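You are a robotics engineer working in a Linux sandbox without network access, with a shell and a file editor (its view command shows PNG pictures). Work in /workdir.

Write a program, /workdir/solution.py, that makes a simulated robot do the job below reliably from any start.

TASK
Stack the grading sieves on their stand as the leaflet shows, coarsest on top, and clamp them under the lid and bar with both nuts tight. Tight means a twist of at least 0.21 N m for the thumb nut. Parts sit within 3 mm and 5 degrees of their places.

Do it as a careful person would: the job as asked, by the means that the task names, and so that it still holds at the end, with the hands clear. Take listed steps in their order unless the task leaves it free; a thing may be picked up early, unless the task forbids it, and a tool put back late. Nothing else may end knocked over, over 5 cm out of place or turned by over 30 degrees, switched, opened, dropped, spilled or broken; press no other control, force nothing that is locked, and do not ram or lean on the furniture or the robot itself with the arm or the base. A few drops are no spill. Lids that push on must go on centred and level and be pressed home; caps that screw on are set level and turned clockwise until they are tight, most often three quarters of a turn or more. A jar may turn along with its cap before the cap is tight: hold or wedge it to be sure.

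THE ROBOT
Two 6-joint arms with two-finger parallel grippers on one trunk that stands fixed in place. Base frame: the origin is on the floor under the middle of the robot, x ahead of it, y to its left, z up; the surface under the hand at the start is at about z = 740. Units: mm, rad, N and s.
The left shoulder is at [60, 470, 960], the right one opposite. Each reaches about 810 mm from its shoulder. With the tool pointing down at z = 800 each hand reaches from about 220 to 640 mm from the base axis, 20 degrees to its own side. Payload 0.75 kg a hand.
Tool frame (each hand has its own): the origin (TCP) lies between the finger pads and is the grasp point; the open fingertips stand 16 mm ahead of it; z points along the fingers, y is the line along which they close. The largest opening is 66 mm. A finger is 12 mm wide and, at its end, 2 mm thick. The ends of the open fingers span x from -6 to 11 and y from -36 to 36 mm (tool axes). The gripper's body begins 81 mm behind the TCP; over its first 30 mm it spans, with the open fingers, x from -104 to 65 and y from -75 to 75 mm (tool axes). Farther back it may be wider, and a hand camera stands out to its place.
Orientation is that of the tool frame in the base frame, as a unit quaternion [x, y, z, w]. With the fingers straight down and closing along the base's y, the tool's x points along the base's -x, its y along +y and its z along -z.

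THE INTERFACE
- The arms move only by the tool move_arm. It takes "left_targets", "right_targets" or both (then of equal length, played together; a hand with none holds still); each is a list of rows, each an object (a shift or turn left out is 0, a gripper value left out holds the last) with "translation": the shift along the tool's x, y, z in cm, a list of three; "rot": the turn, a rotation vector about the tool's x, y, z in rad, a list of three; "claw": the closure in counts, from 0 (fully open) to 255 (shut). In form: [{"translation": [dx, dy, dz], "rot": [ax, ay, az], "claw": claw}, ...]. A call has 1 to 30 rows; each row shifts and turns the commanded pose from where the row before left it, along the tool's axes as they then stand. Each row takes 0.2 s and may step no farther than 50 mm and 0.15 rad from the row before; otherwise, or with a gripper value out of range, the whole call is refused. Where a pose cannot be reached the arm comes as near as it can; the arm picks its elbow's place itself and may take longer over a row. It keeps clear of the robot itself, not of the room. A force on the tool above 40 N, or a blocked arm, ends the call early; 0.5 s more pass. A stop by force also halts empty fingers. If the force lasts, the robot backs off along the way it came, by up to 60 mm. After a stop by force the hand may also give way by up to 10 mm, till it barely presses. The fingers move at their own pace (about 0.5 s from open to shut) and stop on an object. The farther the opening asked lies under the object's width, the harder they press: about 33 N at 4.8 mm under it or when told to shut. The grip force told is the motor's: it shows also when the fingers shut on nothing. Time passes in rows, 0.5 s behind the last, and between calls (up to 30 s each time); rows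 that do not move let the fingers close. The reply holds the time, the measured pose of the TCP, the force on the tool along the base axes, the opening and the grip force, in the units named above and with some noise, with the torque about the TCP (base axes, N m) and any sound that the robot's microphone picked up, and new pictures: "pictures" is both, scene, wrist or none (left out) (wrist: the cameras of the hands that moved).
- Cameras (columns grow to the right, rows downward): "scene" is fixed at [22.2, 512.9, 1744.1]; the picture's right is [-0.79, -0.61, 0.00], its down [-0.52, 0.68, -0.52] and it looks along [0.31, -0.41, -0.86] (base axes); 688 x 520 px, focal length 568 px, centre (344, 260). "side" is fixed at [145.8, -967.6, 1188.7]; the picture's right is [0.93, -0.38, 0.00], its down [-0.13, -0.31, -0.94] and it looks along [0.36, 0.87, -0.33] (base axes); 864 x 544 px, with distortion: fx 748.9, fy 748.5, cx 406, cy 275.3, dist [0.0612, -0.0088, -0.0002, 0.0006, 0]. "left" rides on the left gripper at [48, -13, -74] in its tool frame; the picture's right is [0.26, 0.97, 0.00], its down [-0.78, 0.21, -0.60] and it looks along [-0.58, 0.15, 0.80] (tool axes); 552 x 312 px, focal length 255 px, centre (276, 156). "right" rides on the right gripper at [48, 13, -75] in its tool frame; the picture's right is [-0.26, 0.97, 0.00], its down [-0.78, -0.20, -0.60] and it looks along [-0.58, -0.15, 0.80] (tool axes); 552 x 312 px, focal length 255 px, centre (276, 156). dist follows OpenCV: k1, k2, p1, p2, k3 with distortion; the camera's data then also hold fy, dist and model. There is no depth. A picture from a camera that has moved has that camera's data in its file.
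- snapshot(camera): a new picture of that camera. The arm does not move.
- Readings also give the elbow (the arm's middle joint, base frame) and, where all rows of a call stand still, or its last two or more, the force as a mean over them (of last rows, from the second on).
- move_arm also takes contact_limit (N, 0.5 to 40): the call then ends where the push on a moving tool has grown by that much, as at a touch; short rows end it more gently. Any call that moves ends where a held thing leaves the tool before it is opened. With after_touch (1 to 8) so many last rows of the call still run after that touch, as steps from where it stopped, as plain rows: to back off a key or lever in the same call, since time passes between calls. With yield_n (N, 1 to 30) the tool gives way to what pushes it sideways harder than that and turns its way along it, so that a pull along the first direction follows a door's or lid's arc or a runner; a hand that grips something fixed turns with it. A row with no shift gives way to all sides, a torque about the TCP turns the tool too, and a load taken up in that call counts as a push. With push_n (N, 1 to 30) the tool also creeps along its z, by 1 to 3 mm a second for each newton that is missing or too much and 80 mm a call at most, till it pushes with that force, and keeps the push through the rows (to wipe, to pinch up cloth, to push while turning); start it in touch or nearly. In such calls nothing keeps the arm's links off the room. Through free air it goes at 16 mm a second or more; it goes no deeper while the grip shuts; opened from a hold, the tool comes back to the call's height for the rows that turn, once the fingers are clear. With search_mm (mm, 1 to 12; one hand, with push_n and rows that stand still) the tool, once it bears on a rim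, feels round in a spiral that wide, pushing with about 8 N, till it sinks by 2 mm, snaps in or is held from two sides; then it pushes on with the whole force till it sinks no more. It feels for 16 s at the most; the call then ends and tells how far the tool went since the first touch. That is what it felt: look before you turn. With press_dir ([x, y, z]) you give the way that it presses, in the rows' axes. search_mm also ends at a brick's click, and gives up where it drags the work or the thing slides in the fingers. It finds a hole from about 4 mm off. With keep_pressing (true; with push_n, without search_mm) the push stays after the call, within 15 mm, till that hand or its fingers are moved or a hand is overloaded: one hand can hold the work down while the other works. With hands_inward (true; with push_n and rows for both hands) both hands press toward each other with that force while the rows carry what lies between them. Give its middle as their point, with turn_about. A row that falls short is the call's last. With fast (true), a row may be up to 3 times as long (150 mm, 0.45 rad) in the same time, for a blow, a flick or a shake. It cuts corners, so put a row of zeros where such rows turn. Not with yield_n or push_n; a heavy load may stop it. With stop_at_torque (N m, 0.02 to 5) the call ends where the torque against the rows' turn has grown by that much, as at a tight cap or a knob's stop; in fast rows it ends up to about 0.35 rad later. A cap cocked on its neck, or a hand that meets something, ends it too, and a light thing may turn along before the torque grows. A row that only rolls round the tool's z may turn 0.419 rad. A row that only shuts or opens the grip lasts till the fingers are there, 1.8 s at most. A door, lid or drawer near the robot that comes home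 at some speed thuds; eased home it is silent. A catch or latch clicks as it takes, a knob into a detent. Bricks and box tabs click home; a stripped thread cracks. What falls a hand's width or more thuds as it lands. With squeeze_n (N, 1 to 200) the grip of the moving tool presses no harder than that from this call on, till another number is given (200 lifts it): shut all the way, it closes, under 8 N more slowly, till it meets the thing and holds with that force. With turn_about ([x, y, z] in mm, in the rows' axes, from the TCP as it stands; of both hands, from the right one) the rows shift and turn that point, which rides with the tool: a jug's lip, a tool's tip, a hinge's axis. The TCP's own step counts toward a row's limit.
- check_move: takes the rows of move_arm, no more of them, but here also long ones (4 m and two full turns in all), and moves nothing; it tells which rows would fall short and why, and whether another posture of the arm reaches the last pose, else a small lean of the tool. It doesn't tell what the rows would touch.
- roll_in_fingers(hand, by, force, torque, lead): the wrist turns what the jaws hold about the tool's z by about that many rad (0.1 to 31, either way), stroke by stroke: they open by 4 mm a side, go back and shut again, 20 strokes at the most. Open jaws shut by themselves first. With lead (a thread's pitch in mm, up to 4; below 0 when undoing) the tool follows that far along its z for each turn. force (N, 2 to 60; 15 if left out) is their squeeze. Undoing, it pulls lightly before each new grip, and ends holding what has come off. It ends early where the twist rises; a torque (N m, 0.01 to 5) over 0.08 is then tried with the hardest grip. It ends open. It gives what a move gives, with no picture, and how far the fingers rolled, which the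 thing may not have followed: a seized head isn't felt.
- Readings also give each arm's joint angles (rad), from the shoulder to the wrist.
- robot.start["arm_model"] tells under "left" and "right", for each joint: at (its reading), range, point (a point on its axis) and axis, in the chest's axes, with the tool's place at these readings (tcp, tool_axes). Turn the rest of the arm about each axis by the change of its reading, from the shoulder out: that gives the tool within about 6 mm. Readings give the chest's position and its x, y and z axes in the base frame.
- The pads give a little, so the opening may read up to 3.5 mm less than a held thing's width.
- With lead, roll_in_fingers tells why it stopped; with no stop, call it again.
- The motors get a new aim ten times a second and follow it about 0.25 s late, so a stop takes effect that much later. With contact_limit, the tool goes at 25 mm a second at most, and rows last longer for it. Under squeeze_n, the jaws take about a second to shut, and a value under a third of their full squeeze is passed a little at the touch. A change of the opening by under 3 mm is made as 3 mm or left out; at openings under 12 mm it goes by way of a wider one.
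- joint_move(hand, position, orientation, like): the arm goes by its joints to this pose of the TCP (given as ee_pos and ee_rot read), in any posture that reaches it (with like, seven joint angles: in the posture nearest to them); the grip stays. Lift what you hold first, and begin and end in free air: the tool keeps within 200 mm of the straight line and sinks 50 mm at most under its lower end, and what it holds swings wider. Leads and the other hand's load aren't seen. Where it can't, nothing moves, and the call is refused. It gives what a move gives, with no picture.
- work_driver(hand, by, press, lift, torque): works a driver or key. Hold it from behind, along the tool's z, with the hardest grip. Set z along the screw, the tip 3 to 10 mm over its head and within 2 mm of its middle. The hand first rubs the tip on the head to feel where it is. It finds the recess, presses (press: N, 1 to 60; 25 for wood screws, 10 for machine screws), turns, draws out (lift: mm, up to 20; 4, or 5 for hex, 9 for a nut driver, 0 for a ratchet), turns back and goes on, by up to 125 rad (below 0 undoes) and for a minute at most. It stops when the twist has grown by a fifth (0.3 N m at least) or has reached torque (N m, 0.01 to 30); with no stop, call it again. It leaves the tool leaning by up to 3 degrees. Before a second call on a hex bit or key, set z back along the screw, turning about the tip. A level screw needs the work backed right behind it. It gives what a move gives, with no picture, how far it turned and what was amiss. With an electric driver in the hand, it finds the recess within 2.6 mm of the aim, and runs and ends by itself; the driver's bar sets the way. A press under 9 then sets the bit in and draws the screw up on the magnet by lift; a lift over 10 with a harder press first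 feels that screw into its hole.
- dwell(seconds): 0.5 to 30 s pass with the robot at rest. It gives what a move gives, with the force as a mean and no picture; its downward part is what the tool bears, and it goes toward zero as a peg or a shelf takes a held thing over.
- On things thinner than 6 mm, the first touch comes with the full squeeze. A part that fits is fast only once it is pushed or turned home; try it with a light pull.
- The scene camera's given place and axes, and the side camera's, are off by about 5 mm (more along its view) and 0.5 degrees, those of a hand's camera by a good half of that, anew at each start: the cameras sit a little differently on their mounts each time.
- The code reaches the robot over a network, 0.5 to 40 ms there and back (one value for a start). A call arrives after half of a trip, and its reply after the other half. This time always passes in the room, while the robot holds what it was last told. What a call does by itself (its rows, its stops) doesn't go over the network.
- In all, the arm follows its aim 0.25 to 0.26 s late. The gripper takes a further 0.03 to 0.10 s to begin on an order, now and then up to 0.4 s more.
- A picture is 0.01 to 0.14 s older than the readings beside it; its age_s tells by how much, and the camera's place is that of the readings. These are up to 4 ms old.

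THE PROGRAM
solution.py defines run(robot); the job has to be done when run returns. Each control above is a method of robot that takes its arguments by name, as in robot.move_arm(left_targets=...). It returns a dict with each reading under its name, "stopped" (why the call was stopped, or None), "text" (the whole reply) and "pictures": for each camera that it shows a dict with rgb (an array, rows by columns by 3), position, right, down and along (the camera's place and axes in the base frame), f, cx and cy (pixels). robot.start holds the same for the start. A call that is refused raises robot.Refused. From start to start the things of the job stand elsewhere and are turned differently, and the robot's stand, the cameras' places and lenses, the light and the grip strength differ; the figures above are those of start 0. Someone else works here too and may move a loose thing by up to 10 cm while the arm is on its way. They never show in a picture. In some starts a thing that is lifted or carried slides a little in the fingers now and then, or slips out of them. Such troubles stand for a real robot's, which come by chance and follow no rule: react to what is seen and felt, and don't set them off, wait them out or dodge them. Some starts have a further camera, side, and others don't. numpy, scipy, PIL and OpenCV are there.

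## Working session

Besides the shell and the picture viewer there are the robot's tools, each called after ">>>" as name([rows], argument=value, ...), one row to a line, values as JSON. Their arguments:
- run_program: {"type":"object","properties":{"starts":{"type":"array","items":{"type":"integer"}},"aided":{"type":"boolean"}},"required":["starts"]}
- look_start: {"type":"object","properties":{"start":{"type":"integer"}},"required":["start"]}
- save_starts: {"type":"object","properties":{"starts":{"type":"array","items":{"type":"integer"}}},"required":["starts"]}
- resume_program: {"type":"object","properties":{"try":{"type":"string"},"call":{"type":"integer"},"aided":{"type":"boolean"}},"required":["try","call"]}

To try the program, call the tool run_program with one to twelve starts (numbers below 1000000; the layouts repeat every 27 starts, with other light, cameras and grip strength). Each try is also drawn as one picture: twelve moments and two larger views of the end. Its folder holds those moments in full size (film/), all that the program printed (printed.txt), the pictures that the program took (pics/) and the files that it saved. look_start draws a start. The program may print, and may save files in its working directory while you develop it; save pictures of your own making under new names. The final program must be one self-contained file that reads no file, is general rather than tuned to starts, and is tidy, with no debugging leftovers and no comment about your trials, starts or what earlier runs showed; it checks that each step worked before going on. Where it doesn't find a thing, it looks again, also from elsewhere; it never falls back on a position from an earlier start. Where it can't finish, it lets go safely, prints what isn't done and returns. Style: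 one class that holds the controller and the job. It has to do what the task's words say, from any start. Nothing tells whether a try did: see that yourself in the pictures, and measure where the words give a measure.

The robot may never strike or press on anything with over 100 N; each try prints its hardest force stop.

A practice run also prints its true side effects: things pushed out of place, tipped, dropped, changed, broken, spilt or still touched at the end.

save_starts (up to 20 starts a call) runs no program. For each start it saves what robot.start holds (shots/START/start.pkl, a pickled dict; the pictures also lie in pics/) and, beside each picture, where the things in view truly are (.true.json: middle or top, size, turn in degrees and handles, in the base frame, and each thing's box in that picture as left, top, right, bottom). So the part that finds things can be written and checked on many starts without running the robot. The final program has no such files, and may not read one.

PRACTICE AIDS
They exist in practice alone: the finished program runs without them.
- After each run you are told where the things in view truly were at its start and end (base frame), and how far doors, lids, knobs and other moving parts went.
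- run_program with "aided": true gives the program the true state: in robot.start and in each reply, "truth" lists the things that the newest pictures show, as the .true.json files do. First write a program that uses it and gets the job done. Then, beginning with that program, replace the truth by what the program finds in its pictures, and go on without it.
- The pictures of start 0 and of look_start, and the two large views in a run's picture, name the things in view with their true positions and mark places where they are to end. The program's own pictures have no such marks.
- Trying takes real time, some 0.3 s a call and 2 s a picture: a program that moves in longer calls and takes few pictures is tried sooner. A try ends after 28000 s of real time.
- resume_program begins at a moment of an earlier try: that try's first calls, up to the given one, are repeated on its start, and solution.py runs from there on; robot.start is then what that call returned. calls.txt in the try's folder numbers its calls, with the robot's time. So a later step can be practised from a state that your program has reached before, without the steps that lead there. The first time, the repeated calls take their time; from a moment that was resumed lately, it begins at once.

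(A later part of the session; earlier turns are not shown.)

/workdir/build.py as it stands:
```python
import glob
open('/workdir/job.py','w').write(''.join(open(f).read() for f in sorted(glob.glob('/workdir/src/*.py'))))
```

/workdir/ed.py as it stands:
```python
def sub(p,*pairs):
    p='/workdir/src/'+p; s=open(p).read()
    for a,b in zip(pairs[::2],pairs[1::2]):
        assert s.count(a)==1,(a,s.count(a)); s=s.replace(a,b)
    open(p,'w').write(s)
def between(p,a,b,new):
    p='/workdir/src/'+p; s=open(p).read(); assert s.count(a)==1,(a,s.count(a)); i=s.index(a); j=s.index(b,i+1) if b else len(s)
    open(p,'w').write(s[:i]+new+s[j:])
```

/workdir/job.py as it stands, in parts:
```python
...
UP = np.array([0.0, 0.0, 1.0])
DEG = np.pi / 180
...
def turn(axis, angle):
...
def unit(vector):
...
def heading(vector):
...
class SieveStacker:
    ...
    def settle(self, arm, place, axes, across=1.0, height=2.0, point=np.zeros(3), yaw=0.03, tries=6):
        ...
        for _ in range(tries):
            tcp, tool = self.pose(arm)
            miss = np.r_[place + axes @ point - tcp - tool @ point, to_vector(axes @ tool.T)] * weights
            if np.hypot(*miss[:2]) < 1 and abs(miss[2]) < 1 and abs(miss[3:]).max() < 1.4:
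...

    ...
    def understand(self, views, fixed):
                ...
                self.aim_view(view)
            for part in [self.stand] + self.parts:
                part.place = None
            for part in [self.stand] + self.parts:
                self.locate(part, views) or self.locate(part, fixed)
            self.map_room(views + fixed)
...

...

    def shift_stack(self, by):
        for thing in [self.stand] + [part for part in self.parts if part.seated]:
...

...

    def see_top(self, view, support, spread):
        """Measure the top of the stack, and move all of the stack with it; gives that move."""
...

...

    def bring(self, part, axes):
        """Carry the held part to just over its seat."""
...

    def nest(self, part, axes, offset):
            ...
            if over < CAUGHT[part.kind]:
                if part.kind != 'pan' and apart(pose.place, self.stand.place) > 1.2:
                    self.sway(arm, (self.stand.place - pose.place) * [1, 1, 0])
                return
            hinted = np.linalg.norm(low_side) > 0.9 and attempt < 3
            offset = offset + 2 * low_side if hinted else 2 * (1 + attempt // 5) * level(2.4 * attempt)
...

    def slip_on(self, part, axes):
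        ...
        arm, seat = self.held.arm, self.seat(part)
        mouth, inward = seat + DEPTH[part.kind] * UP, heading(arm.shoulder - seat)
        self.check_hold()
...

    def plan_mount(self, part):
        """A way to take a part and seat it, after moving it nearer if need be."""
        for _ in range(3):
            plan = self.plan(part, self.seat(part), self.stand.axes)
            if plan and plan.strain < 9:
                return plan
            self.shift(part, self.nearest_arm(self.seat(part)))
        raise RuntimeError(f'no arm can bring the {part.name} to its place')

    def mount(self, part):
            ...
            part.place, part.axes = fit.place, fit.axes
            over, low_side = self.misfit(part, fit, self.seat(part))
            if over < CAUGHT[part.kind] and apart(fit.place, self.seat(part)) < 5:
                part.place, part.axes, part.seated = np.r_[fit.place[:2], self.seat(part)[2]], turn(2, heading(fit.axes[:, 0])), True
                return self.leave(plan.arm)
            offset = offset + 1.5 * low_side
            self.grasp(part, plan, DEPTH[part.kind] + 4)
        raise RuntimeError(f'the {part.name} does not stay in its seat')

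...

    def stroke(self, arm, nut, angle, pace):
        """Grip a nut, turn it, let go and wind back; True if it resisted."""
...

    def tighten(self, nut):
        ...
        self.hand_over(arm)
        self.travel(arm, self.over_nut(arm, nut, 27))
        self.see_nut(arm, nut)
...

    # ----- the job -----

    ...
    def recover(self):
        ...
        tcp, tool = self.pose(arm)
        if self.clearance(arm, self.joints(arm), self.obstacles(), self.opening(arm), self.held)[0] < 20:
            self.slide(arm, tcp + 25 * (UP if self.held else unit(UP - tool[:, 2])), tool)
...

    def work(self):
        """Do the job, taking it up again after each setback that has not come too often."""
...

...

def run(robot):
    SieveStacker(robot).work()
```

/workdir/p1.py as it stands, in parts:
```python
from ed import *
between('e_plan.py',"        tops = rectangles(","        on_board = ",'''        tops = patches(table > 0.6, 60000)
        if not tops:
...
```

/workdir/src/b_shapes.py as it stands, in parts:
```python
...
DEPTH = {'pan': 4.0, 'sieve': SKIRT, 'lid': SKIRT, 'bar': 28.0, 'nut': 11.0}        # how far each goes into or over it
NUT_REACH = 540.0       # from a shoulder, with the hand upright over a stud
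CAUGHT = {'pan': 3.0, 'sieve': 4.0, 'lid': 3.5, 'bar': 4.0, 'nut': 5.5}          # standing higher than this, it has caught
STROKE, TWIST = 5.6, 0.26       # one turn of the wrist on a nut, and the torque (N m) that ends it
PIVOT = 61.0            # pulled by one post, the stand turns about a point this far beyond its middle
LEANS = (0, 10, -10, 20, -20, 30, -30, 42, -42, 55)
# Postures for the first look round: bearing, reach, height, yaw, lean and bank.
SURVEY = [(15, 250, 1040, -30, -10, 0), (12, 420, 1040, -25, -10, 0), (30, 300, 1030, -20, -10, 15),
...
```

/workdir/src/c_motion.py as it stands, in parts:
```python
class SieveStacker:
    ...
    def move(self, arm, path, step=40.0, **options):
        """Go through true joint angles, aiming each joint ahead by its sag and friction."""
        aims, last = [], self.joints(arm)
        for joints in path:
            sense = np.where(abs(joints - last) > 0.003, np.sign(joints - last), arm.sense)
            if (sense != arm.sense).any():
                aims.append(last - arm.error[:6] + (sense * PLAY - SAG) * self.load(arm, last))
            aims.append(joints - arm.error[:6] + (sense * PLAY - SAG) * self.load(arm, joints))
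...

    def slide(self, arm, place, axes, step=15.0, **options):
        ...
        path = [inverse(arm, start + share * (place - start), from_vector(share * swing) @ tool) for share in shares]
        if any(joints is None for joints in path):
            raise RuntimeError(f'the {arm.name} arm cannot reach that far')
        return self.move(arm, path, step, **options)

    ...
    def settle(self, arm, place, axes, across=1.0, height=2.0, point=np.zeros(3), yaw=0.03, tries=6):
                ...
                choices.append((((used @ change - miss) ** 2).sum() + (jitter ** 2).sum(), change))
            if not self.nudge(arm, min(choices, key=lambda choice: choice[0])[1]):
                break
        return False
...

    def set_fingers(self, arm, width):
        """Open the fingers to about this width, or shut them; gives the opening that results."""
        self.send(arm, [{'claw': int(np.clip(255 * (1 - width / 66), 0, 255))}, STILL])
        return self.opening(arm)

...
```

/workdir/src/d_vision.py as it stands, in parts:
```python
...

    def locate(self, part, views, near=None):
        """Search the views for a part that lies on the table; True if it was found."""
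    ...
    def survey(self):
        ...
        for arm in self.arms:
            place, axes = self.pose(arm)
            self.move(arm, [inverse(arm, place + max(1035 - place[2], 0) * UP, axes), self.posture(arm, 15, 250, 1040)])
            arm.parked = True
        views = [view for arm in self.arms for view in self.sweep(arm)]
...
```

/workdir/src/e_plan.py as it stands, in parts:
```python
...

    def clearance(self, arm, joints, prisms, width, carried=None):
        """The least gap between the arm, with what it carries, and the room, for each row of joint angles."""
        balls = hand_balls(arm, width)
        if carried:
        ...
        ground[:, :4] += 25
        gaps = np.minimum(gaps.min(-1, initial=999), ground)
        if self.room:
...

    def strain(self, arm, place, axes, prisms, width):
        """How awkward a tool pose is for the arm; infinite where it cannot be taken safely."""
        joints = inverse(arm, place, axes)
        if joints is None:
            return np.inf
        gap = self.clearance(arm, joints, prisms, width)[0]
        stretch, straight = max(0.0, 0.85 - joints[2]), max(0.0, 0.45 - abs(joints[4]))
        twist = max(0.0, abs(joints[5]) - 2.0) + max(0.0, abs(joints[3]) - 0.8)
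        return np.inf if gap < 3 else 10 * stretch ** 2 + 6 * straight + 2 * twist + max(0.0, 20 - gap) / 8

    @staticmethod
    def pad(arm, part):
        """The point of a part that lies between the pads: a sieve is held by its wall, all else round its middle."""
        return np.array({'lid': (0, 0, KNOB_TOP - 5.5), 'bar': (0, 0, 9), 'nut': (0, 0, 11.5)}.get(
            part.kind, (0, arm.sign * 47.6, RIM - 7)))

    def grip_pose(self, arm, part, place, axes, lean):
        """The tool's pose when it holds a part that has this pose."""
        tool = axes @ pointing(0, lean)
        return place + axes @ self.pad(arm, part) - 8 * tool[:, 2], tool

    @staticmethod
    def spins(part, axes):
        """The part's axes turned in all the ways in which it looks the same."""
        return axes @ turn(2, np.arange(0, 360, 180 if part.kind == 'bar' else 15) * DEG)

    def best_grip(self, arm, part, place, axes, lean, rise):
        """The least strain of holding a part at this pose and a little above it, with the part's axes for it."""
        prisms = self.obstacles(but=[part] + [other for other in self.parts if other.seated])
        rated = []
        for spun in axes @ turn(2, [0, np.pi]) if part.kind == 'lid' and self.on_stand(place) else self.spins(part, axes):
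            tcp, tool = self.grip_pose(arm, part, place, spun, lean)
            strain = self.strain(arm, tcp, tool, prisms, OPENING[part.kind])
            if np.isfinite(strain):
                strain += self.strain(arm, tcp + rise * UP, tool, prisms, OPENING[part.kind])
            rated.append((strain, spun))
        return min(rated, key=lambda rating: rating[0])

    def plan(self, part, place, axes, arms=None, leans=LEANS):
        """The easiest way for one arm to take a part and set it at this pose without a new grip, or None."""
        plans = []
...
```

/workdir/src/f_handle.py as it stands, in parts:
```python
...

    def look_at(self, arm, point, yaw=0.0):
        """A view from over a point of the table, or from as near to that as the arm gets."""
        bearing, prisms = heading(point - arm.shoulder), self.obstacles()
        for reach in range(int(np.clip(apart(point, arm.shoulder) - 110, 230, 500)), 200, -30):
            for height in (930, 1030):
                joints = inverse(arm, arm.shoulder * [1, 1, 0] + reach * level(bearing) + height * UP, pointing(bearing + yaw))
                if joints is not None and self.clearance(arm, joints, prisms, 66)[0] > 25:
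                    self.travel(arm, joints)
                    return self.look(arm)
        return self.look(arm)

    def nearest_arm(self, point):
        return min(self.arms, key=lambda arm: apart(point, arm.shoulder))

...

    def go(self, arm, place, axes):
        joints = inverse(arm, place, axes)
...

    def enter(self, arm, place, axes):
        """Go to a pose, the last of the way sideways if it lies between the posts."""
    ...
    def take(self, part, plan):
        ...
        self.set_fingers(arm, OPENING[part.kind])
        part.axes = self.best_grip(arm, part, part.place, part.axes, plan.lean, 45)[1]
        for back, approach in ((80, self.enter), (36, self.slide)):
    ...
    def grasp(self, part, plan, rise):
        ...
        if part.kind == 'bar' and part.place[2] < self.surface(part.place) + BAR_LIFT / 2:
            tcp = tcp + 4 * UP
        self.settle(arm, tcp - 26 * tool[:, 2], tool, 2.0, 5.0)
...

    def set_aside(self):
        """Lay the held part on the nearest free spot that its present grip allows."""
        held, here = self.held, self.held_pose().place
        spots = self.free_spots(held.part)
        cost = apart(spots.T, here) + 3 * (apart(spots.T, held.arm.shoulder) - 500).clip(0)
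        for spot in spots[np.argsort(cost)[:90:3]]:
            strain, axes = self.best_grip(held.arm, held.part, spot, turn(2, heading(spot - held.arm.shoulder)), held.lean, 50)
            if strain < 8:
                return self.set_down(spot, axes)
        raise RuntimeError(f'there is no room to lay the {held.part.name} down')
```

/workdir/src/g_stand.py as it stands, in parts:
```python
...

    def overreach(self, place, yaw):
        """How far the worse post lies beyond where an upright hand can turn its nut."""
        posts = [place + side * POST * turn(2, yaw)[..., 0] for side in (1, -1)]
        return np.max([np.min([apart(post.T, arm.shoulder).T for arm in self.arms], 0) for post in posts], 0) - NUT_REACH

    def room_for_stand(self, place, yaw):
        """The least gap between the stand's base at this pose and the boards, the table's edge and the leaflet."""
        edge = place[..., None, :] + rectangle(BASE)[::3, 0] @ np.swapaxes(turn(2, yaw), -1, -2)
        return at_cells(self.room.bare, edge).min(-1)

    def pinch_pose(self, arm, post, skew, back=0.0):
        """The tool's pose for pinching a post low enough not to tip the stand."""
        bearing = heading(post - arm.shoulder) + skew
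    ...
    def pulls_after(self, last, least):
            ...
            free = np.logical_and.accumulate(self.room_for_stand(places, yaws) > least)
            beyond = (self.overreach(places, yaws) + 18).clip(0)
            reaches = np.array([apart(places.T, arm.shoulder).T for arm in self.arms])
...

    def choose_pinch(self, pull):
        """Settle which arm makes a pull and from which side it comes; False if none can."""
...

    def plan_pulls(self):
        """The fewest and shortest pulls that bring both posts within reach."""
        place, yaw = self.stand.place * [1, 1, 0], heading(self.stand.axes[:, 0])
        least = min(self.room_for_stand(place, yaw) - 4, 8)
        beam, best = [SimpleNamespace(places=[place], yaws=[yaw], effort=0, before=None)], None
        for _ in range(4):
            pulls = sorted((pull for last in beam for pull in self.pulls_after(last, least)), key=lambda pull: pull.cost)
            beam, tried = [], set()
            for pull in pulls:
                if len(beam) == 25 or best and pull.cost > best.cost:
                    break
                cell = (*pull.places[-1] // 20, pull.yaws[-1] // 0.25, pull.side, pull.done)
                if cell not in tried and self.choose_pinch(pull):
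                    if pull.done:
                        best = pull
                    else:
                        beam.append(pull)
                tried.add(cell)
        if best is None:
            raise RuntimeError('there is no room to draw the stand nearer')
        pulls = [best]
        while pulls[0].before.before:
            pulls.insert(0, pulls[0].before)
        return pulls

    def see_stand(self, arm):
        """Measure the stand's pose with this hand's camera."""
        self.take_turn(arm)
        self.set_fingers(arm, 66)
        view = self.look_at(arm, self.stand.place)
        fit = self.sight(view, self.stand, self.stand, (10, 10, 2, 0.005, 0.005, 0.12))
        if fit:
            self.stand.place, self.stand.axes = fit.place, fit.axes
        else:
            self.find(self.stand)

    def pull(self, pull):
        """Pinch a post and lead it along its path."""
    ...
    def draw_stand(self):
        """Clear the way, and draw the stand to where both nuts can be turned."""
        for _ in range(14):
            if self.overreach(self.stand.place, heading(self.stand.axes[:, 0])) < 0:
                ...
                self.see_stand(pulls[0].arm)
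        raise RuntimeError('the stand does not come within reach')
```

```bash
cd /workdir && cat > p2.py <<'E'
from ed import *
sub('b_shapes.py',
"NUT_REACH = 540.0       # from a shoulder, with the hand upright over a stud","NUT_REACH = 548.0       # from a shoulder, with the hand upright over a stud",
"CAUGHT = {'pan': 3.0, 'sieve': 4.0, 'lid': 3.5, 'bar': 4.0, 'nut': 5.5}          #","CAUGHT = {'pan': 3.0, 'sieve': 4.0, 'lid': 3.5, 'bar': 4.0, 'nut': 3.5}          #",
"LEANS = (0, 10, -10, 20, -20, 30, -30, 42, -42, 55)\n",
"""LEANS = np.array([0, 10, -10, 20, -20, 30, -30, 42, -42, 55]) * DEG
STEEPEST = {'pan': 0.55, 'sieve': 0.55, 'lid': 0.75, 'bar': 0.55, 'nut': 0.2}       # lean of the hand that seats each
""")
sub('c_motion.py',
"""        aims, last = [], self.joints(arm)
        for joints in path:
""","""        aims, last = [], self.joints(arm)
        for joints in path:
            if joints is None:
                raise RuntimeError(f'the {arm.name} arm cannot reach that far')
""",
"""        if any(joints is None for joints in path):
            raise RuntimeError(f'the {arm.name} arm cannot reach that far')
        return self.move(arm, path, step""","""        return self.move(arm, path, step""",
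"""            if not self.nudge(arm, min(choices, key=lambda choice: choice[0])[1]):
""","""            change = min(choices, key=lambda choice: choice[0])[1]
            if not self.nudge(arm, change * min(1, 0.06 / max(abs(change).max(), 1e-6))):
""",
'''    def set_fingers(self, arm, width):
        """Open the fingers to about this width, or shut them; gives the opening that results."""
        self.send(arm, [{'claw': int(np.clip(255 * (1 - width / 66), 0, 255))}, STILL])
''','''    def set_fingers(self, arm, width, squeeze=200):
        """Open the fingers to about this width, or shut them; gives the opening that results."""
        self.send(arm, [{'claw': int(np.clip(255 * (1 - width / 66), 0, 255))}, STILL], squeeze_n=squeeze)
''')
sub('d_vision.py',
'''    def locate(self, part, views, near=None):''','''    def hunt(self, views, part, reach, least=0.25):
        """The best fit of an upright part within this reach of where it was, or None."""
        steps = np.arange(-reach, reach + 1, 20)
        yaws = np.arange(-1 - reach // 40, 2 + reach // 40) * 0.17 if part.kind in ('bar', 'stand') else [0]
        guesses = [SimpleNamespace(place=part.place + [x, y, 0], axes=turn(2, yaw) @ part.axes)
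                   for x in steps for y in steps for yaw in yaws]
        spread = (7, 7, 0.3 if part.kind == 'bar' else 2, 0.005, 0.005, 0.06)
        fits = [self.sight(view, part, guess, spread, least) for view in views for guess in guesses]
        return max(filter(None, fits), key=lambda fit: fit.share * fit.match, default=None)

    def locate(self, part, views, near=None):''',
"""            place, axes = self.pose(arm)
            self.move(arm, [inverse(arm, place + max(1035 - place[2], 0) * UP, axes), self.posture(arm, 15, 250, 1040)])
""","""            self.move(arm, [self.lifted(arm, self.joints(arm), 1035), self.posture(arm, 15, 250, 1040)])
""")
between('e_plan.py',"    def clearance(self","        balls = hand_balls(",'''    def gaps(self, arm, joints, prisms, width, carried=None):
        """For each row of joint angles, the gap between the arm, with what it carries, and each obstacle."""
''')
between('e_plan.py',"        gaps = np.minimum(gaps.min(-1, initial=999), ground)","    def strain(",'''        gaps = [gaps, ground]
        if self.room:
            gaps += [points[..., 2] - at_cells(self.room.height, points), at_cells(self.room.walls, points) - 10]
        return (np.dstack(gaps) - radii[:, None]).min(1)

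    # ----- planning -----

    @staticmethod
    def lifted(arm, joints, height, back=0):
        """The same tool axes at least this high, drawn in toward the shoulder by back or as much as it takes."""
        place, axes = forward(arm, joints)
        inward = unit((arm.shoulder - place) * [1, 1, 0])
        place = place + max(height - place[2], 0) * UP
        options = (inverse(arm, place + (back + more) * inward, axes) for more in range(0, 161, 20))
        return next((option for option in options if option is not None and option[2] > 0.5), joints)

    def travel(self, arm, goal):
        """Go to these joint angles by the shortest of a few ways that keeps well clear of everything."""
        if goal is None:
            raise RuntimeError(f'the {arm.name} arm cannot reach that far')
        self.resume(arm)
        start, prisms = self.joints(arm), self.obstacles() + [prism((0, 0), BOARD + RIM, 2000)]
        carried = self.held if self.held and self.held.arm is arm else None
        ways = [[goal]]
        for height in (850, 910, 1030, 1070):
            for back in (0, 90, 180):
                first, last = ([self.lifted(arm, end, height, b) for b in (0, back)] for end in (start, goal))
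                ways += [first + last[::-1] + [goal], [first[1], last[1], goal]]
        rated = []
        for way in ways:
            joints = np.vstack([np.linspace(a, b, int(abs(b - a).max() / 0.05) + 2) for a, b in zip([start] + way, way)])
            gaps = self.gaps(arm, joints, prisms, self.opening(arm), carried)
            run = np.c_[np.r_[0, np.linalg.norm(np.diff(forward(arm, joints)[0], axis=0), axis=1).cumsum()]]
            wanted = np.minimum(np.minimum(gaps[0] + 0.2 * run, gaps[-1] + 0.2 * (run[-1] - run)), 32)
            blocked = (gaps < np.minimum(gaps[0], gaps[-1]).clip(None, 0) - 3).any()
            rated.append((blocked, run[-1, 0] + 60 * (wanted - gaps).max(), way))
        blocked, _, way = min(rated, key=lambda rating: rating[:2])
        if blocked:
            raise RuntimeError(f'the {arm.name} arm has no clear way')
        if not self.move(arm, way, 28.0 if carried else 42.0):
            raise RuntimeError(f'the {arm.name} arm met something on its way')

    def go(self, arm, place, axes):
        self.travel(arm, inverse(arm, place, axes))

''')
between('e_plan.py',"    def strain(","",'''    def strain(self, arm, place, axes, prisms, width):
        """How awkward a tool pose is for the arm; infinite where it cannot be taken safely."""
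        joints = inverse(arm, place, axes)
        if joints is None or joints[2] < 0.55:
            return np.inf
        gap = self.gaps(arm, joints, prisms, width).min()
        stretch, straight = max(0.0, 0.9 - joints[2]), max(0.0, 0.45 - abs(joints[4]))
        twist = max(0.0, abs(joints[5]) - 2.0) + max(0.0, abs(joints[3]) - 0.8)
        return np.inf if gap < 3 else 15 * stretch ** 2 + 6 * straight + 2 * twist + max(0.0, 20 - gap) / 8

    @staticmethod
    def pad(arm, part):
        """The point of a part that lies between the pads: a sieve's wall, the bar beside the lid's knob."""
        return np.array({'lid': (0, 0, KNOB_TOP - 5.5), 'bar': (-16, 0, 9.5), 'nut': (0, 0, 11.5)}.get(
            part.kind, (0, arm.sign * 47.6, RIM - 7)))

    def grip_pose(self, arm, part, place, axes, lean):
        """The tool's pose when it holds a part that has this pose."""
        tool = axes @ pointing(0, lean)
        return place + axes @ self.pad(arm, part) - 8 * tool[:, 2], tool

    def way_out(self, arm, place):
        """The level way clear of the stand for a hand at this place: between the posts, if it is below their tips."""
        inward, across = unit((arm.shoulder - place) * [1, 1, 0]), self.stand.axes[:, 1]
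        if place[2] > TABLE + STUD + 25:
            return inward
        return across * np.sign(across @ (place - self.stand.place + 10 * inward))

    def best_grip(self, arm, part, place, axes, lean):
        """The least strain of holding a part at this pose and on the way there, with the part's axes for it."""
        prisms = self.obstacles(but=[part] + [other for other in self.parts if other.seated])
        stacked = self.on_stand(place)
        spacing = 180 if part.kind == 'bar' or part.kind == 'lid' and stacked else 15
        rated = []
        for spun in axes @ turn(2, np.arange(0, 360, spacing) * DEG):
            tcp, tool = self.grip_pose(arm, part, place, spun, lean)
            over = tcp + (DEPTH[part.kind] + 30 if stacked else 50) * UP
            before = over + 85 * self.way_out(arm, over) if stacked else tcp - 80 * tool[:, 2]
            strain = 0
            for point, weight in ((tcp, 1), (over, 0.7), (before, 0.3)):
                if np.isfinite(strain):
                    strain += weight * self.strain(arm, point, tool, prisms, OPENING[part.kind])
            rated.append((strain, spun))
        return min(rated, key=lambda rating: rating[0])

    def plan(self, part, place, axes, arms, steepest=np.inf):
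        """The easiest way for one arm to take a part and set it at this pose without a new grip, or None."""
        plans = []
        for arm in arms:
            for lean in LEANS[abs(LEANS) < steepest]:
                taking, _ = self.best_grip(arm, part, part.place, part.axes, lean)
                if np.isfinite(taking):
                    setting, spun = self.best_grip(arm, part, place, axes, lean)
                    strain = taking + 1.5 * setting + 3 * abs(lean) + 20 * max(abs(lean) - 0.55, 0)
                    plans.append(SimpleNamespace(arm=arm, lean=lean, axes=spun, strain=strain))
        return min((plan for plan in plans if np.isfinite(plan.strain)), key=lambda plan: plan.strain, default=None)
''')
between('f_handle.py',"    def look_at(","    def nearest_arm(",'''    def look_at(self, arm, point, yaw=0.0):
        """A view of a point from over it, or from as near to that as the arm gets."""
        bearing, prisms = heading(point - arm.shoulder), self.obstacles()
        short = np.clip(0.45 * (1000 - point[2]), 20, 110)
        for reach in range(int(np.clip(apart(point, arm.shoulder) - short, 230, 500)), 200, -30):
            for height in (930, 1030) if point[2] < TABLE + 100 else (1030,):
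                joints = inverse(arm, arm.shoulder * [1, 1, 0] + reach * level(bearing) + height * UP, pointing(bearing + yaw))
                if joints is not None and self.gaps(arm, joints, prisms, 66).min() > 25:
                    self.travel(arm, joints)
                    return self.look(arm)
        return self.look(arm)

''')
between('f_handle.py',"    def go(self","    def enter(","")
sub('f_handle.py',
"self.best_grip(arm, part, part.place, part.axes, plan.lean, 45)[1]","self.best_grip(arm, part, part.place, part.axes, plan.lean)[1]",
"tcp = tcp + 4 * UP","tcp = tcp + 3 * UP")
between('f_handle.py',"    def set_aside(","",'''    def set_aside(self):
        """Lay the held part on a free spot nearby that its present grip allows."""
        held, here = self.held, self.held_pose().place
        spots = self.free_spots(held.part)
        cost = apart(spots.T, here) + 3 * (apart(spots.T, held.arm.shoulder) - 500).clip(0)
        options = []
        for index in np.argsort(cost)[:150:6]:
            axes = turn(2, heading(spots[index] - held.arm.shoulder))
            strain, axes = self.best_grip(held.arm, held.part, spots[index], axes, held.lean)
            options.append((strain + cost[index] / 40, spots[index], axes))
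        strain, spot, axes = min(options, key=lambda option: option[0], default=(np.inf, None, None))
        if not np.isfinite(strain):
            raise RuntimeError(f'there is no room to lay the {held.part.name} down')
        self.set_down(spot, axes)
''')
between('g_stand.py',"    def overreach(","    def room_for_stand(",'''    def overreach(self, place, yaw):
        """How far the worse post lies beyond where an upright hand can turn its nut."""
        posts = [place + side * POST * turn(2, yaw)[..., 0] for side in (1, -1)]
        return np.max([np.min([apart(post.T, arm.shoulder).T for arm in self.arms], 0) for post in posts], 0) - NUT_REACH

    def awkwardness(self, place, yaw):
        """The cost of leaving the stand at this pose: its posts barely in reach, or its middle out of an arm's."""
        reaches = np.array([apart(place.T, arm.shoulder).T for arm in self.arms])
        beyond = (self.overreach(place, yaw) + 35).clip(0)
        return 0.25 * beyond ** 2 / (1 + beyond / 60) + (2 * (reaches - 590)).clip(0, 100).sum(0) + 3 * (reaches.min(0) - 580).clip(0)

''')
between('g_stand.py',"            beyond = (self.overreach(places, yaws) + 18)","    def choose_pinch(",'''            done, awkward = self.overreach(places, yaws) < -3, self.awkwardness(places, yaws)
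            for step, way in np.argwhere(free):
                if step > 1:
                    effort = last.effort + 80 + 6 * step
                    yield SimpleNamespace(
                        side=side, path=paths[:step + 1, way], places=places[:step + 1, way], yaws=yaws[:step + 1, way],
                        before=last, effort=effort, done=done[step, way], cost=effort + awkward[step, way])

''')
between('g_stand.py',"    def plan_pulls(","    def pull(",'''    def plan_pulls(self):
        """The fewest and shortest pulls that bring both posts well within reach."""
        place, yaw = self.stand.place * [1, 1, 0], heading(self.stand.axes[:, 0])
        least = min(self.room_for_stand(place, yaw) - 4, 8)
        beam = [SimpleNamespace(places=[place], yaws=[yaw], effort=0, before=None, cost=self.awkwardness(place, yaw))]
        best = beam[0] if self.overreach(place, yaw) < 0 else None
        for _ in range(4):
            pulls = sorted((pull for last in beam for pull in self.pulls_after(last, least)), key=lambda pull: pull.cost)
            beam, tried = [], set()
            for pull in pulls:
                if len(beam) == 25:
                    break
                cell = (*pull.places[-1] // 20, pull.yaws[-1] // 0.25, pull.side, pull.done)
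                if cell not in tried and (best is None or pull.effort < best.cost) and self.choose_pinch(pull):
                    if pull.done and (best is None or pull.cost < best.cost):
                        best = pull
                    beam.append(pull)
                tried.add(cell)
        if best is None:
            raise RuntimeError('there is no room to draw the stand nearer')
        pulls = []
        while best.before:
            pulls, best = [best] + pulls, best.before
        return pulls

    def see_stand(self, arm):
        """Measure the stand's pose with this hand's camera."""
        self.take_turn(arm)
        self.set_fingers(arm, 66)
        view = self.look_at(arm, self.stand.place)
        fit = self.sight(view, self.stand, self.stand, (10, 10, 2, 0.005, 0.005, 0.12), 0.45) or self.hunt([view], self.stand, 40, 0.35)
        if fit:
            self.stand.place, self.stand.axes = fit.place, fit.axes
        else:
            self.find(self.stand)

''')
between('g_stand.py',"        for _ in range(14):","            swept = ",'''        for _ in range(16):
            pulls = self.plan_pulls()
            if not pulls:
                return
''')
sub('g_stand.py',"        raise RuntimeError('the stand does not come within reach')","""        if self.overreach(self.stand.place, heading(self.stand.axes[:, 0])) > 0:
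            raise RuntimeError('the stand does not come within reach')""")
E
python p2.py && sed -n 1,12p src/g_stand.py | head -3
```

```text
    # ----- drawing the stand within reach -----
```

```bash
cd /workdir && cat > p3.py <<'E'
from ed import *
H='h_job.py'
between(H,"    def see_top(","    def bring(",'''    def move_stack(self, top, fit):
        """Move all of the stack to where its top part was seen."""
        self.shift_stack(fit.place - top.place)
        top.axes = turn(2, heading(fit.axes[:, 0]))
        if top.kind == 'bar':
            self.stand.place, self.stand.axes = top.place - COLLAR * UP, top.axes
            for nut in self.nuts:
                if nut.seated:
                    nut.place = np.r_[self.seat(nut)[:2], nut.place[2]]

    def see_top(self, view, top):
        """Measure the top of the stack."""
        fit = top.kind != 'bar' and self.sight(view, top, top, (5, 5, 3, 0.005, 0.005, 0.02), least=0.15)
        fit = fit or self.hunt([view], top, 20, 0.2)
        if fit is None:
            self.stand.lost = True
            raise RuntimeError(f'the {top.name} is not at its place')
        self.move_stack(top, fit)

    def find_stack(self):
        """Search for the stack from above; a top part that is not on it counts as lost."""
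        seated = [part for part in self.layers if part.seated]
        if not seated:
            return self.find(self.stand)
        top, arm = seated[-1], self.nearest_arm(self.stand.place)
        self.take_turn(arm)
        self.set_fingers(arm, 66)
        self.hand_over(arm)
        views = [self.look_at(arm, top.place, yaw) for yaw in (0.5, -0.5)]
        fit = self.hunt(views, top, 20) or self.hunt(views, top, 100)
        if fit is None:
            top.seated, top.lost = False, True
            raise RuntimeError(f'the {top.name} is no longer on the stack')
        self.move_stack(top, fit)
        base = top.kind != 'bar' and self.hunt(views, self.stand, 0)
        self.stand.axes, self.stand.lost = turn(2, heading((base or self.stand).axes[:, 0])), False

    def see_support(self, part, plan):
        """Measure what a part is to rest on with the empty hand, last from where that hand will bring the part."""
        arm, support, stand, lid = plan.arm, self.support(part), self.stand, self.layers[-2]
        self.take_turn(arm)
        self.set_fingers(arm, 66)
        self.hand_over(arm)
        before, axis = support.place, stand.place
        if part.kind == 'nut':
            view = self.look_at(arm, (lid.place + self.seat(part)) / 2)
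            if arm.offset is None:
                self.see_top(view, lid)
            self.see_top(view, support)
        tcp, tool = self.grip_pose(arm, part, self.seat(part) + (DEPTH[part.kind] + 30) * UP, plan.axes, plan.lean)
        if part.kind in ('lid', 'bar'):
            self.go(arm, (tcp - 90 * plan.axes[:, 0]) * [1, 1, 0] + (TABLE + STUD + 48) * UP, tool)
            view = self.look(arm)
            self.see_top(view, support)
            studs = self.sight(view, self.new_part('studs', 'studs'), stand, (3, 3, 1, 0.002, 0.002, 0.04), least=0.2)
            if studs:
                stand.place, stand.axes = np.r_[studs.place[:2], stand.place[2]], turn(2, heading(studs.axes[:, 0]))
                plan.axes = stand.axes @ turn(2, np.pi * (stand.axes[:, 0] @ plan.axes[:, 0] < 0))
        self.enter(arm, tcp, tool)
        view = self.look(arm)
        self.leave(arm)
        if part.kind != 'nut':
            self.see_top(view, support)
        elif fit := self.sight(view, support, support, (2, 2, 0.3, 0.003, 0.003, 0.01), least=0.12):
            self.move_stack(support, fit)
        if arm.offset is None:
            arm.offset, self.observer = support.place - before + (self.observer.offset if self.observer else 0), arm
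        elif part.kind == 'sieve' and apart(support.place, before) < 6:
            lean = (support.place - axis) * [1, 1, 0]
            stand.place = np.r_[axis[:2], stand.place[2]] + unit(lean) * max(np.linalg.norm(lean) - 3, 0)

''')
sub(H,'''                if part.kind != 'pan' and apart(pose.place, self.stand.place) > 1.2:
                    self.sway(arm, (self.stand.place - pose.place) * [1, 1, 0])
                return
''','''                for _ in range({'pan': 0, 'sieve': 1, 'lid': 4}[part.kind]):
                    if apart(self.held_pose().place, self.stand.place) > 1:
                        self.sway(arm, (self.stand.place - self.held_pose().place) * [1, 1, 0])
                return
''')
between(H,"        mouth, inward = seat + DEPTH","            tcp, tool = self.pose(arm)\n            self.slide(arm, tcp + (mouth",'''        mouth, inward = seat + DEPTH[part.kind] * UP, unit((arm.shoulder - seat) * [1, 1, 0])
        self.check_hold()
        for aside in (0.5, 2.5):
            if not self.held.seen:
                break
            self.align(mouth + aside * inward + 4 * UP, axes, 0.9)
            self.feel(arm, 2.5 if part.kind == 'nut' else 4)
            self.check_hold()
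            pose = self.held_pose()
            if self.held.seen and self.sits(part, pose, 1 if part.kind == 'nut' else 3):
                return
''')
sub(H,'''    def shift_stack(self, by):''','''    def sits(self, part, pose, slack=1):
        """Whether a part at this pose is down in its seat."""
        seat = self.seat(part)
        near = apart(pose.place, seat) < (10 if part.kind in ('bar', 'nut') else 5)
        return near and -6 < self.misfit(part, pose, seat)[0] < slack * CAUGHT[part.kind]

    def shift_stack(self, by):''',
'''            plan = self.plan(part, self.seat(part), self.stand.axes)
            if plan and plan.strain < 9:
                return plan
''','''            plan = self.plan(part, self.seat(part), self.stand.axes, arms, STEEPEST[part.kind])
            if plan and plan.strain < 7 + 4 * relays:
                return plan
''',
'''        for _ in range(3):
            plan =''','''        arms = [self.nearest_arm(self.seat(part))] if part.kind == 'nut' else self.arms
        for relays in range(4):
            plan =''',
'''            over, low_side = self.misfit(part, fit, self.seat(part))
            if over < CAUGHT[part.kind] and apart(fit.place, self.seat(part)) < 5:
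''','''            if self.sits(part, fit):
''',
"offset = offset + 1.5 * low_side\n","offset = offset + 1.5 * self.misfit(part, fit, self.seat(part))[1]\n")
between(H,"    def stroke(self","    # ----- the job -----",'''    def centre_camera(self, arm, nut):
        """Take out the camera's sideways error, by which a nut seems to move when the wrist turns half round."""
        places = []
        for angle in (np.pi, -np.pi):
            self.roll(arm, angle, 0.4)
            self.see_nut(arm, nut)
            places.append(nut.place)
        error = (places[1] - places[0]) / 2 * [1, 1, 0]
        arm.error[6:9] -= self.pose(arm)[1].T @ error
        self.shift_stack(-error)

    def stroke(self, arm, nut, angle, pace, squeeze=200):
        """Grip a nut, turn it, let go and wind back; True if it resisted."""
        self.settle(arm, *forward(arm, self.over_nut(arm, nut, 0)), 1.0, 1.5)
        if self.set_fingers(arm, 0, squeeze) < GRIPPED['nut']:
            raise RuntimeError(f'the fingers missed the {nut.name}')
        start = arm.aim[5]
        resisted = not self.roll(arm, angle, pace, stop_at_torque=TWIST)
        self.set_fingers(arm, OPENING['nut'])
        self.roll(arm, arm.sign * (start - arm.aim[5]), 0.4)
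        self.see_nut(arm, nut)
        return resisted

    def tighten(self, nut):
        """Run a nut down with a light grip, which cannot rock the stand; then turn it hard till it resists twice over."""
        arm = self.nearest_arm(nut.place)
        self.take_turn(arm)
        self.set_fingers(arm, OPENING['nut'])
        self.hand_over(arm)
        self.travel(arm, self.over_nut(arm, nut, 27))
        self.see_nut(arm, nut)
        self.move(arm, [self.over_nut(arm, nut, rise) for rise in (24, 0)], 8.0)
        self.centre_camera(arm, nut)
        for _ in range(7):
            self.stroke(arm, nut, STROKE, 0.3, squeeze=5)
        for _ in range(5):
            if self.stroke(arm, nut, STROKE, 0.2) and self.stroke(arm, nut, 0.8, 0.05):
                nut.tight = nut.place[2] < self.layers[-1].place[2] + BAR[2] + 4
                break
        self.move(arm, [self.over_nut(arm, nut, 24)], 15.0)
        if not nut.tight:
            raise RuntimeError(f'the {nut.name} does not run down tight')

''')
sub(H,"self.travel(arm, self.over_nut(arm, nut, 27))","self.travel(arm, self.over_nut(arm, nut, 26))",
'''        for part in [self.stand] + self.parts:
            if part.lost or part is self.stand and part.place is None:
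                self.find(part)
''','''        if self.stand.lost or self.stand.place is None:
            self.find_stack()
        for part in self.parts:
            if part.lost:
                self.find(part)
''',
"        if self.clearance(arm, self.joints(arm), self.obstacles(), self.opening(arm), self.held)[0] < 20:",
"        if self.gaps(arm, self.joints(arm), self.obstacles(), self.opening(arm), self.held).min() < 20:")
between(H,"    def work(self):","def run(robot)",'''    def put_down(self):
        """Lower a part that is still in the hand onto whatever lies under it, and let go."""
        if self.held:
            pose, prisms = self.held_pose(), np.reshape(self.obstacles(), (-1, 7))
            under = prism_gap(pose.place + hull(self.held.part) @ pose.axes.T, prisms).min(0) < 0
            height = prisms[under, 2].max(initial=self.surface(pose.place))
            self.slide(self.held.arm, *self.tool_for(np.r_[pose.place[:2], min(height, pose.place[2])], pose.axes), 8.0)
            self.let_go()

    def attempt(self, *steps):
        """Do these steps; gives the setback that ended them, if any."""
        try:
            for step in steps:
                step()
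        except Exception as trouble:
            print('Setback:', trouble)
            return str(trouble)

    def work(self):
        """Do the job, taking it up again after each setback that has not come too often; leave the hands empty and clear."""
        setbacks = [self.attempt(self.carry_on)]
        while setbacks[-1] is not None and len(setbacks) < 25 and setbacks.count(setbacks[-1]) < 5:
            setbacks.append(self.attempt(self.recover, self.carry_on))
        if setbacks[-1] is not None:
            self.attempt(self.recover)
            self.attempt(self.put_down)
        for arm in self.arms:
            self.attempt(lambda: self.park(arm))
        undone = [f'the {part.name} is not in place' for part in self.parts if not part.seated]
        undone += [f'the {nut.name} is not tight' for nut in self.nuts if not nut.tight]
        print('Not done: ' + '; '.join(undone) if undone else 'The sieves are stacked and clamped.')


''')
E
python p3.py && python build.py && grep -n "clearance\|self.plan(" job.py
cat > fake.py <<'E'
"kinematic dry run of the planner on saved rooms: python fake.py [-v] layouts"
from vt import *
import pickle,sys
VERB='-v' in sys.argv
class Fake(SieveStacker):
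    def __init__(s,lay,seed=0):
        s.__dict__.update(pickle.load(open('/workdir/v/room_%d.pkl'%lay,'rb'))); s.log=[]; s.rng=np.random.default_rng(seed); s.worst=99; s.t=0
        for a in s.arms: a.q=s.posture(a,15,250,1040); a.w=66; a.parked=True
    def reading(s,a): return a.q-a.error[:6]
    def opening(s,a): return a.w
    def resume(s,a): pass
    def move(s,a,path,step=0,**k):
        for q in path:
            if q is None: raise RuntimeError('cannot reach '+' '.join(f.name for f in __import__('traceback').extract_stack()[-5:-1]))
            s.t+=np.linalg.norm(forward(a,q)[0]-forward(a,a.q)[0])/(5*step or 200); a.q=q
        s.t+=1.5; a.parked=False; return True
    def drive(s,*a,**k): return True
    def settle(s,a,place,axes,*r,**k): s.t+=3; return s.move(a,[inverse(a,place,axes)])
    def sway(s,*a): pass
    def feel(s,a,w): s.move(a,[inverse(a,*s.tool_for(s.seat(s.held.part),s.held_pose().axes))])
    def roll(s,a,angle,pace,**k): s.t+=4; return not (k and pace<0.25)
    def set_fingers(s,a,w,sq=0): s.t+=2; a.w=w or 26; return a.w
    def look(s,a): tcp,tool=s.pose(a); s.t+=1; return SimpleNamespace(tcp=tcp,tool=tool,arm=a)
    def sight(s,view,part,guess,*a,**k): return SimpleNamespace(place=guess.place+s.rng.normal(size=3)*[.4,.4,0],axes=guess.axes,share=.8,match=.8)
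    def hunt(s,views,part,*a): return s.sight(None,part,part)
    def pull(s,p):
        SieveStacker.pull(s,p); s.stand.place=s.stand.place+s.rng.normal(size=3)*[5,5,0]; s.stand.axes=s.stand.axes@turn(2,s.rng.normal()*.07); s.log.append('pull'+p.arm.name[0])
    def draw_stand(s):
        SieveStacker.draw_stand(s); s.log.append('STAND%s/%d(%d)'%(np.int32(s.stand.place[:2]),heading(s.stand.axes[:,0])/DEG,s.overreach(s.stand.place,heading(s.stand.axes[:,0]))+NUT_REACH))
    def take(s,part,plan):
        s.log.append('%s:%s%d/%.0f'%(part.name[:3],plan.arm.name[0],round(plan.lean/DEG),plan.strain)); SieveStacker.take(s,part,plan)
    def set_down(s,place,axes): s.log[-1]+='>%d,%d'%tuple(place[:2]); SieveStacker.set_down(s,place,axes)
if __name__=='__main__':
  import os
  for lay in [int(a) for a in sys.argv[1:] if a!='-v']:
    t=time.process_time(); f=Fake(lay,int(os.environ.get('SEED',0)))
    if VERB: f.carry_on()
    else:
        import io,contextlib; o=io.StringIO()
        with contextlib.redirect_stdout(o): f.work()
        msg=[l for l in o.getvalue().split('\n') if l and 'stacked' not in l]
    print(lay,*f.log,'| %ds cpu%d'%(f.t,time.process_time()-t),*dict.fromkeys(m[:90] for m in msg))
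E
python fake.py 0 1 2 3 4 5 6 & python fake.py 7 8 9 10 11 12 > v/f2.txt; wait; cat v/f2.txt
```

```text
1238:                plan = self.plan(part, spots[index], turn(2, heading(spots[index] - arm.shoulder)), [arm])
1556:            plan = self.plan(part, self.seat(part), self.stand.axes, arms, STEEPEST[part.kind])
0 yel:r0/0>570,-305 sec:l10/1>375,220 fir:l0/0>525,340 pullr pullr pulll STAND[398   6]/84(523) pan:r0/1 pur:l0/0 blu:r0/0 gre:l0/0 yel:r0/0 ora:l0/0 red:l0/0 lid:r20/1 bar:r20/1 fir:l0/1 | 1823s cpu8 Setback: the first nut does not run down tight Not done: the second nut is not in place; the first nut is not tight; the second nut is no
1 sec:l0/1>345,220 pur:l0/0>435,565 yel:l0/0>555,565 pullr pulll STAND[379  35]/48(529) pan:r-30/4 pur:l0/0 blu:r10/3 gre:l0/0 yel:l0/0 ora:l0/0 red:l0/0 lid:r20/1 bar:r20/1 fir:l10/1 | 1763s cpu7 Setback: the first nut does not run down tight Not done: the second nut is not in place; the first nut is not tight; the second nut is no
2 pan:r0/0>525,-305 sec:l0/0>435,190 fir:l0/0>450,250 pullr pulll STAND[366  17]/70(507) pan:r0/1 pur:l0/0 blu:r0/0 gre:l0/0 yel:r0/0 ora:l0/0 red:l0/0 lid:r10/1 bar:r10/1 fir:l0/0 | 1787s cpu7 Setback: the first nut does not run down tight Not done: the second nut is not in place; the first nut is not tight; the second nut is no
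3 fir:l0/1>270,115 pulll pulll STAND[352  36]/61(513) pan:r0/2 pur:l0/0 blu:r10/1 gre:l0/0 yel:r10/1 ora:l0/0 red:l0/0 lid:r20/1 bar:r20/2 fir:r10/4 | 1677s cpu5 Setback: the first nut does not run down tight Not done: the second nut is not in place; the first nut is not tight; the second nut is no
4 fir:l0/1>495,355 pulll pullr STAND[349  23]/94(514) pan:r0/1 pur:l0/0 blu:r0/0 gre:l0/0 yel:r0/0 ora:l0/0 red:l0/0 lid:r20/1 bar:r10/2 fir:l0/0 | 1693s cpu5 Setback: the first nut does not run down tight Not done: the second nut is not in place; the first nut is not tight; the second nut is no
5 red:l0/0>420,235 pan:r0/0>465,-200 pulll pulll STAND[412  17]/74(534) pan:r0/1 pur:l0/0 blu:r0/1 gre:l-30/2 yel:r10/1 ora:l0/0 red:l0/0 lid:r20/1 bar:r20/1 fir:l10/1 | 1733s cpu7 Setback: the first nut does not run down tight Not done: the second nut is not in place; the first nut is not tight; the second nut is no
6 pan:l0/0>405,235 fir:l20/2>450,325 pullr pulll STAND[389  30]/59(527) pan:l0/1 pur:l0/0 blu:r10/1 gre:l0/0 yel:r10/1 ora:l0/0 red:l0/0 lid:r20/1 bar:r20/1 fir:l0/1 | 1721s cpu6 Setback: the first nut does not run down tight Not done: the second nut is not in place; the first nut is not tight; the second nut is no
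7 sec:l0/0>510,310 ora:l0/0>435,355 pan:l0/0>525,670 fir:l0/1>540,385 pulll pulll STAND[468 126]/52(542) pan:l0/1 pur:l0/0 blu:r0/0>510,-170 blu:r0/0>510,-170 blu:r0/0>510,-170 blu:r0/0>510,-170 blu:r0/0>510,-170 blu:r0/0>510,-170 blu:r0/0>510,-170 blu:r0/0>510,-170 blu:r0/0>510,-170 blu:r0/0>510,-170 blu:r0/0>510,-170 blu:r0/0>510,-170 blu:r0/0>510,-170 blu:r0/0>510,-170 blu:r0/0>510,-170 blu:r0/0>510,-170 blu:r0/0>510,-170 blu:r0/0>510,-170 blu:r0/0>510,-170 blu:r0/0>510,-170 | 1196s cpu15 Setback: no arm can bring the blue to its place Not done: the blue is not in place; the green is not in place; the yellow is not in place;
8 pan:r0/0>420,-200 fir:l0/0>360,190 pulll pullr STAND[393  -8]/105(527) pan:r0/1 pur:l0/0 blu:r0/0 gre:l-30/2 yel:r0/0 ora:l10/1 red:l0/0 lid:r10/1 bar:r20/1 fir:l0/1>300,115 fir:l0/1>300,115 fir:l0/1>300,115 fir:l0/1>300,115 fir:l0/1>300,115 fir:l0/1>300,115 fir:l0/1>300,115 fir:l0/1>300,115 fir:l0/1>300,115 fir:l0/1>300,115 fir:l0/1>300,115 fir:l0/1>300,115 fir:l0/1>300,115 fir:l0/1>300,115 fir:l0/1>300,115 fir:l0/1>300,115 fir:l0/1>300,115 fir:l0/1>300,115 fir:l0/1>300,115 fir:l0/1>300,115 | 1600s cpu13 Setback: no arm can bring the first nut to its place Not done: the first nut is not in place; the second nut is not in place; the first nut is 
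9 STAND[517 237]/66(522) pan:l0/1 pur:l0/0 blu:r0/0>405,-65 blu:l-10/1 gre:l0/0 yel:l30/2 ora:l0/0 red:l0/0 lid:r30/2>405,-65 lid:l20/1 bar:l0/0 fir:l0/1 | 1610s cpu4 Setback: the first nut does not run down tight Not done: the second nut is not in place; the first nut is not tight; the second nut is no
10 fir:l0/1>300,145 pullr pulll STAND[373  36]/66(524) pan:r0/2 pur:l0/0 blu:r10/1 gre:l0/0 yel:r10/1 ora:l0/0 red:l0/0 lid:r20/1 bar:r20/1 fir:l0/1>300,145 fir:l0/1>300,145 fir:l0/1>300,145 fir:l0/1>300,145 fir:l0/1>300,145 fir:l0/1>300,145 fir:l0/1>300,145 fir:l0/1>300,145 fir:l0/1>300,145 fir:l0/1>300,145 fir:l0/1>300,145 fir:l0/1>300,145 fir:l0/1>300,145 fir:l0/1>300,145 fir:l0/1>300,145 fir:l0/1>300,145 fir:l0/1>300,145 fir:l0/1>300,145 fir:l0/1>300,145 fir:l0/1>300,145 | 1552s cpu12 Setback: no arm can bring the first nut to its place Not done: the first nut is not in place; the second nut is not in place; the first nut is 
11 yel:l0/0>405,655 pulll pulll STAND[409 112]/44(505) pan:r0/0>450,-95 pan:l-30/6 pur:l0/0 blu:r0/0>450,-95 blu:l-30/4 gre:l0/0 yel:l0/0 ora:l0/0 red:l0/0 lid:r10/1>450,-95 lid:l42/8 bar:r0/0>480,-125 bar:r0/0>480,-125 bar:r0/0>480,-125 bar:r0/0>480,-125 bar:r0/0>480,-125 bar:r0/0>480,-125 bar:r0/0>480,-125 bar:r0/0>480,-125 bar:r0/0>480,-125 bar:r0/0>480,-125 bar:r0/0>480,-125 bar:r0/0>480,-125 bar:r0/0>480,-125 bar:r0/0>480,-125 bar:r0/0>480,-125 bar:r0/0>480,-125 bar:r0/0>480,-125 bar:r0/0>480,-125 bar:r0/0>480,-125 bar:r0/0>480,-125 | 1582s cpu8 Setback: no arm can bring the bar to its place Not done: the bar is not in place; the first nut is not in place; the second nut is not in
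12 pan:l0/0>510,415 fir:l0/1>480,250 pulll STAND[370 119]/171(525) pan:l0/1 pur:l0/0 blu:r0/0>420,-200 blu:r-30/7 gre:l0/0 yel:r30/2 ora:l0/0 red:l0/0 lid:r20/1>420,-140 lid:l42/9 bar:r0/0>435,-155 bar:r0/0>435,-155 bar:r0/0>435,-155 bar:r0/0>435,-155 bar:r0/0>435,-155 bar:r0/0>435,-155 bar:r0/0>435,-155 bar:r0/0>435,-155 bar:r0/0>435,-155 bar:r0/0>435,-155 bar:r0/0>435,-155 bar:r0/0>435,-155 bar:r0/0>435,-155 bar:r0/0>435,-155 bar:r0/0>435,-155 bar:r0/0>435,-155 bar:r0/0>435,-155 bar:r0/0>435,-155 bar:r0/0>435,-155 bar:r0/0>435,-155 | 1559s cpu9 Setback: no arm can bring the bar to its place Not done: the bar is not in place; the first nut is not in place; the second nut is not in
```

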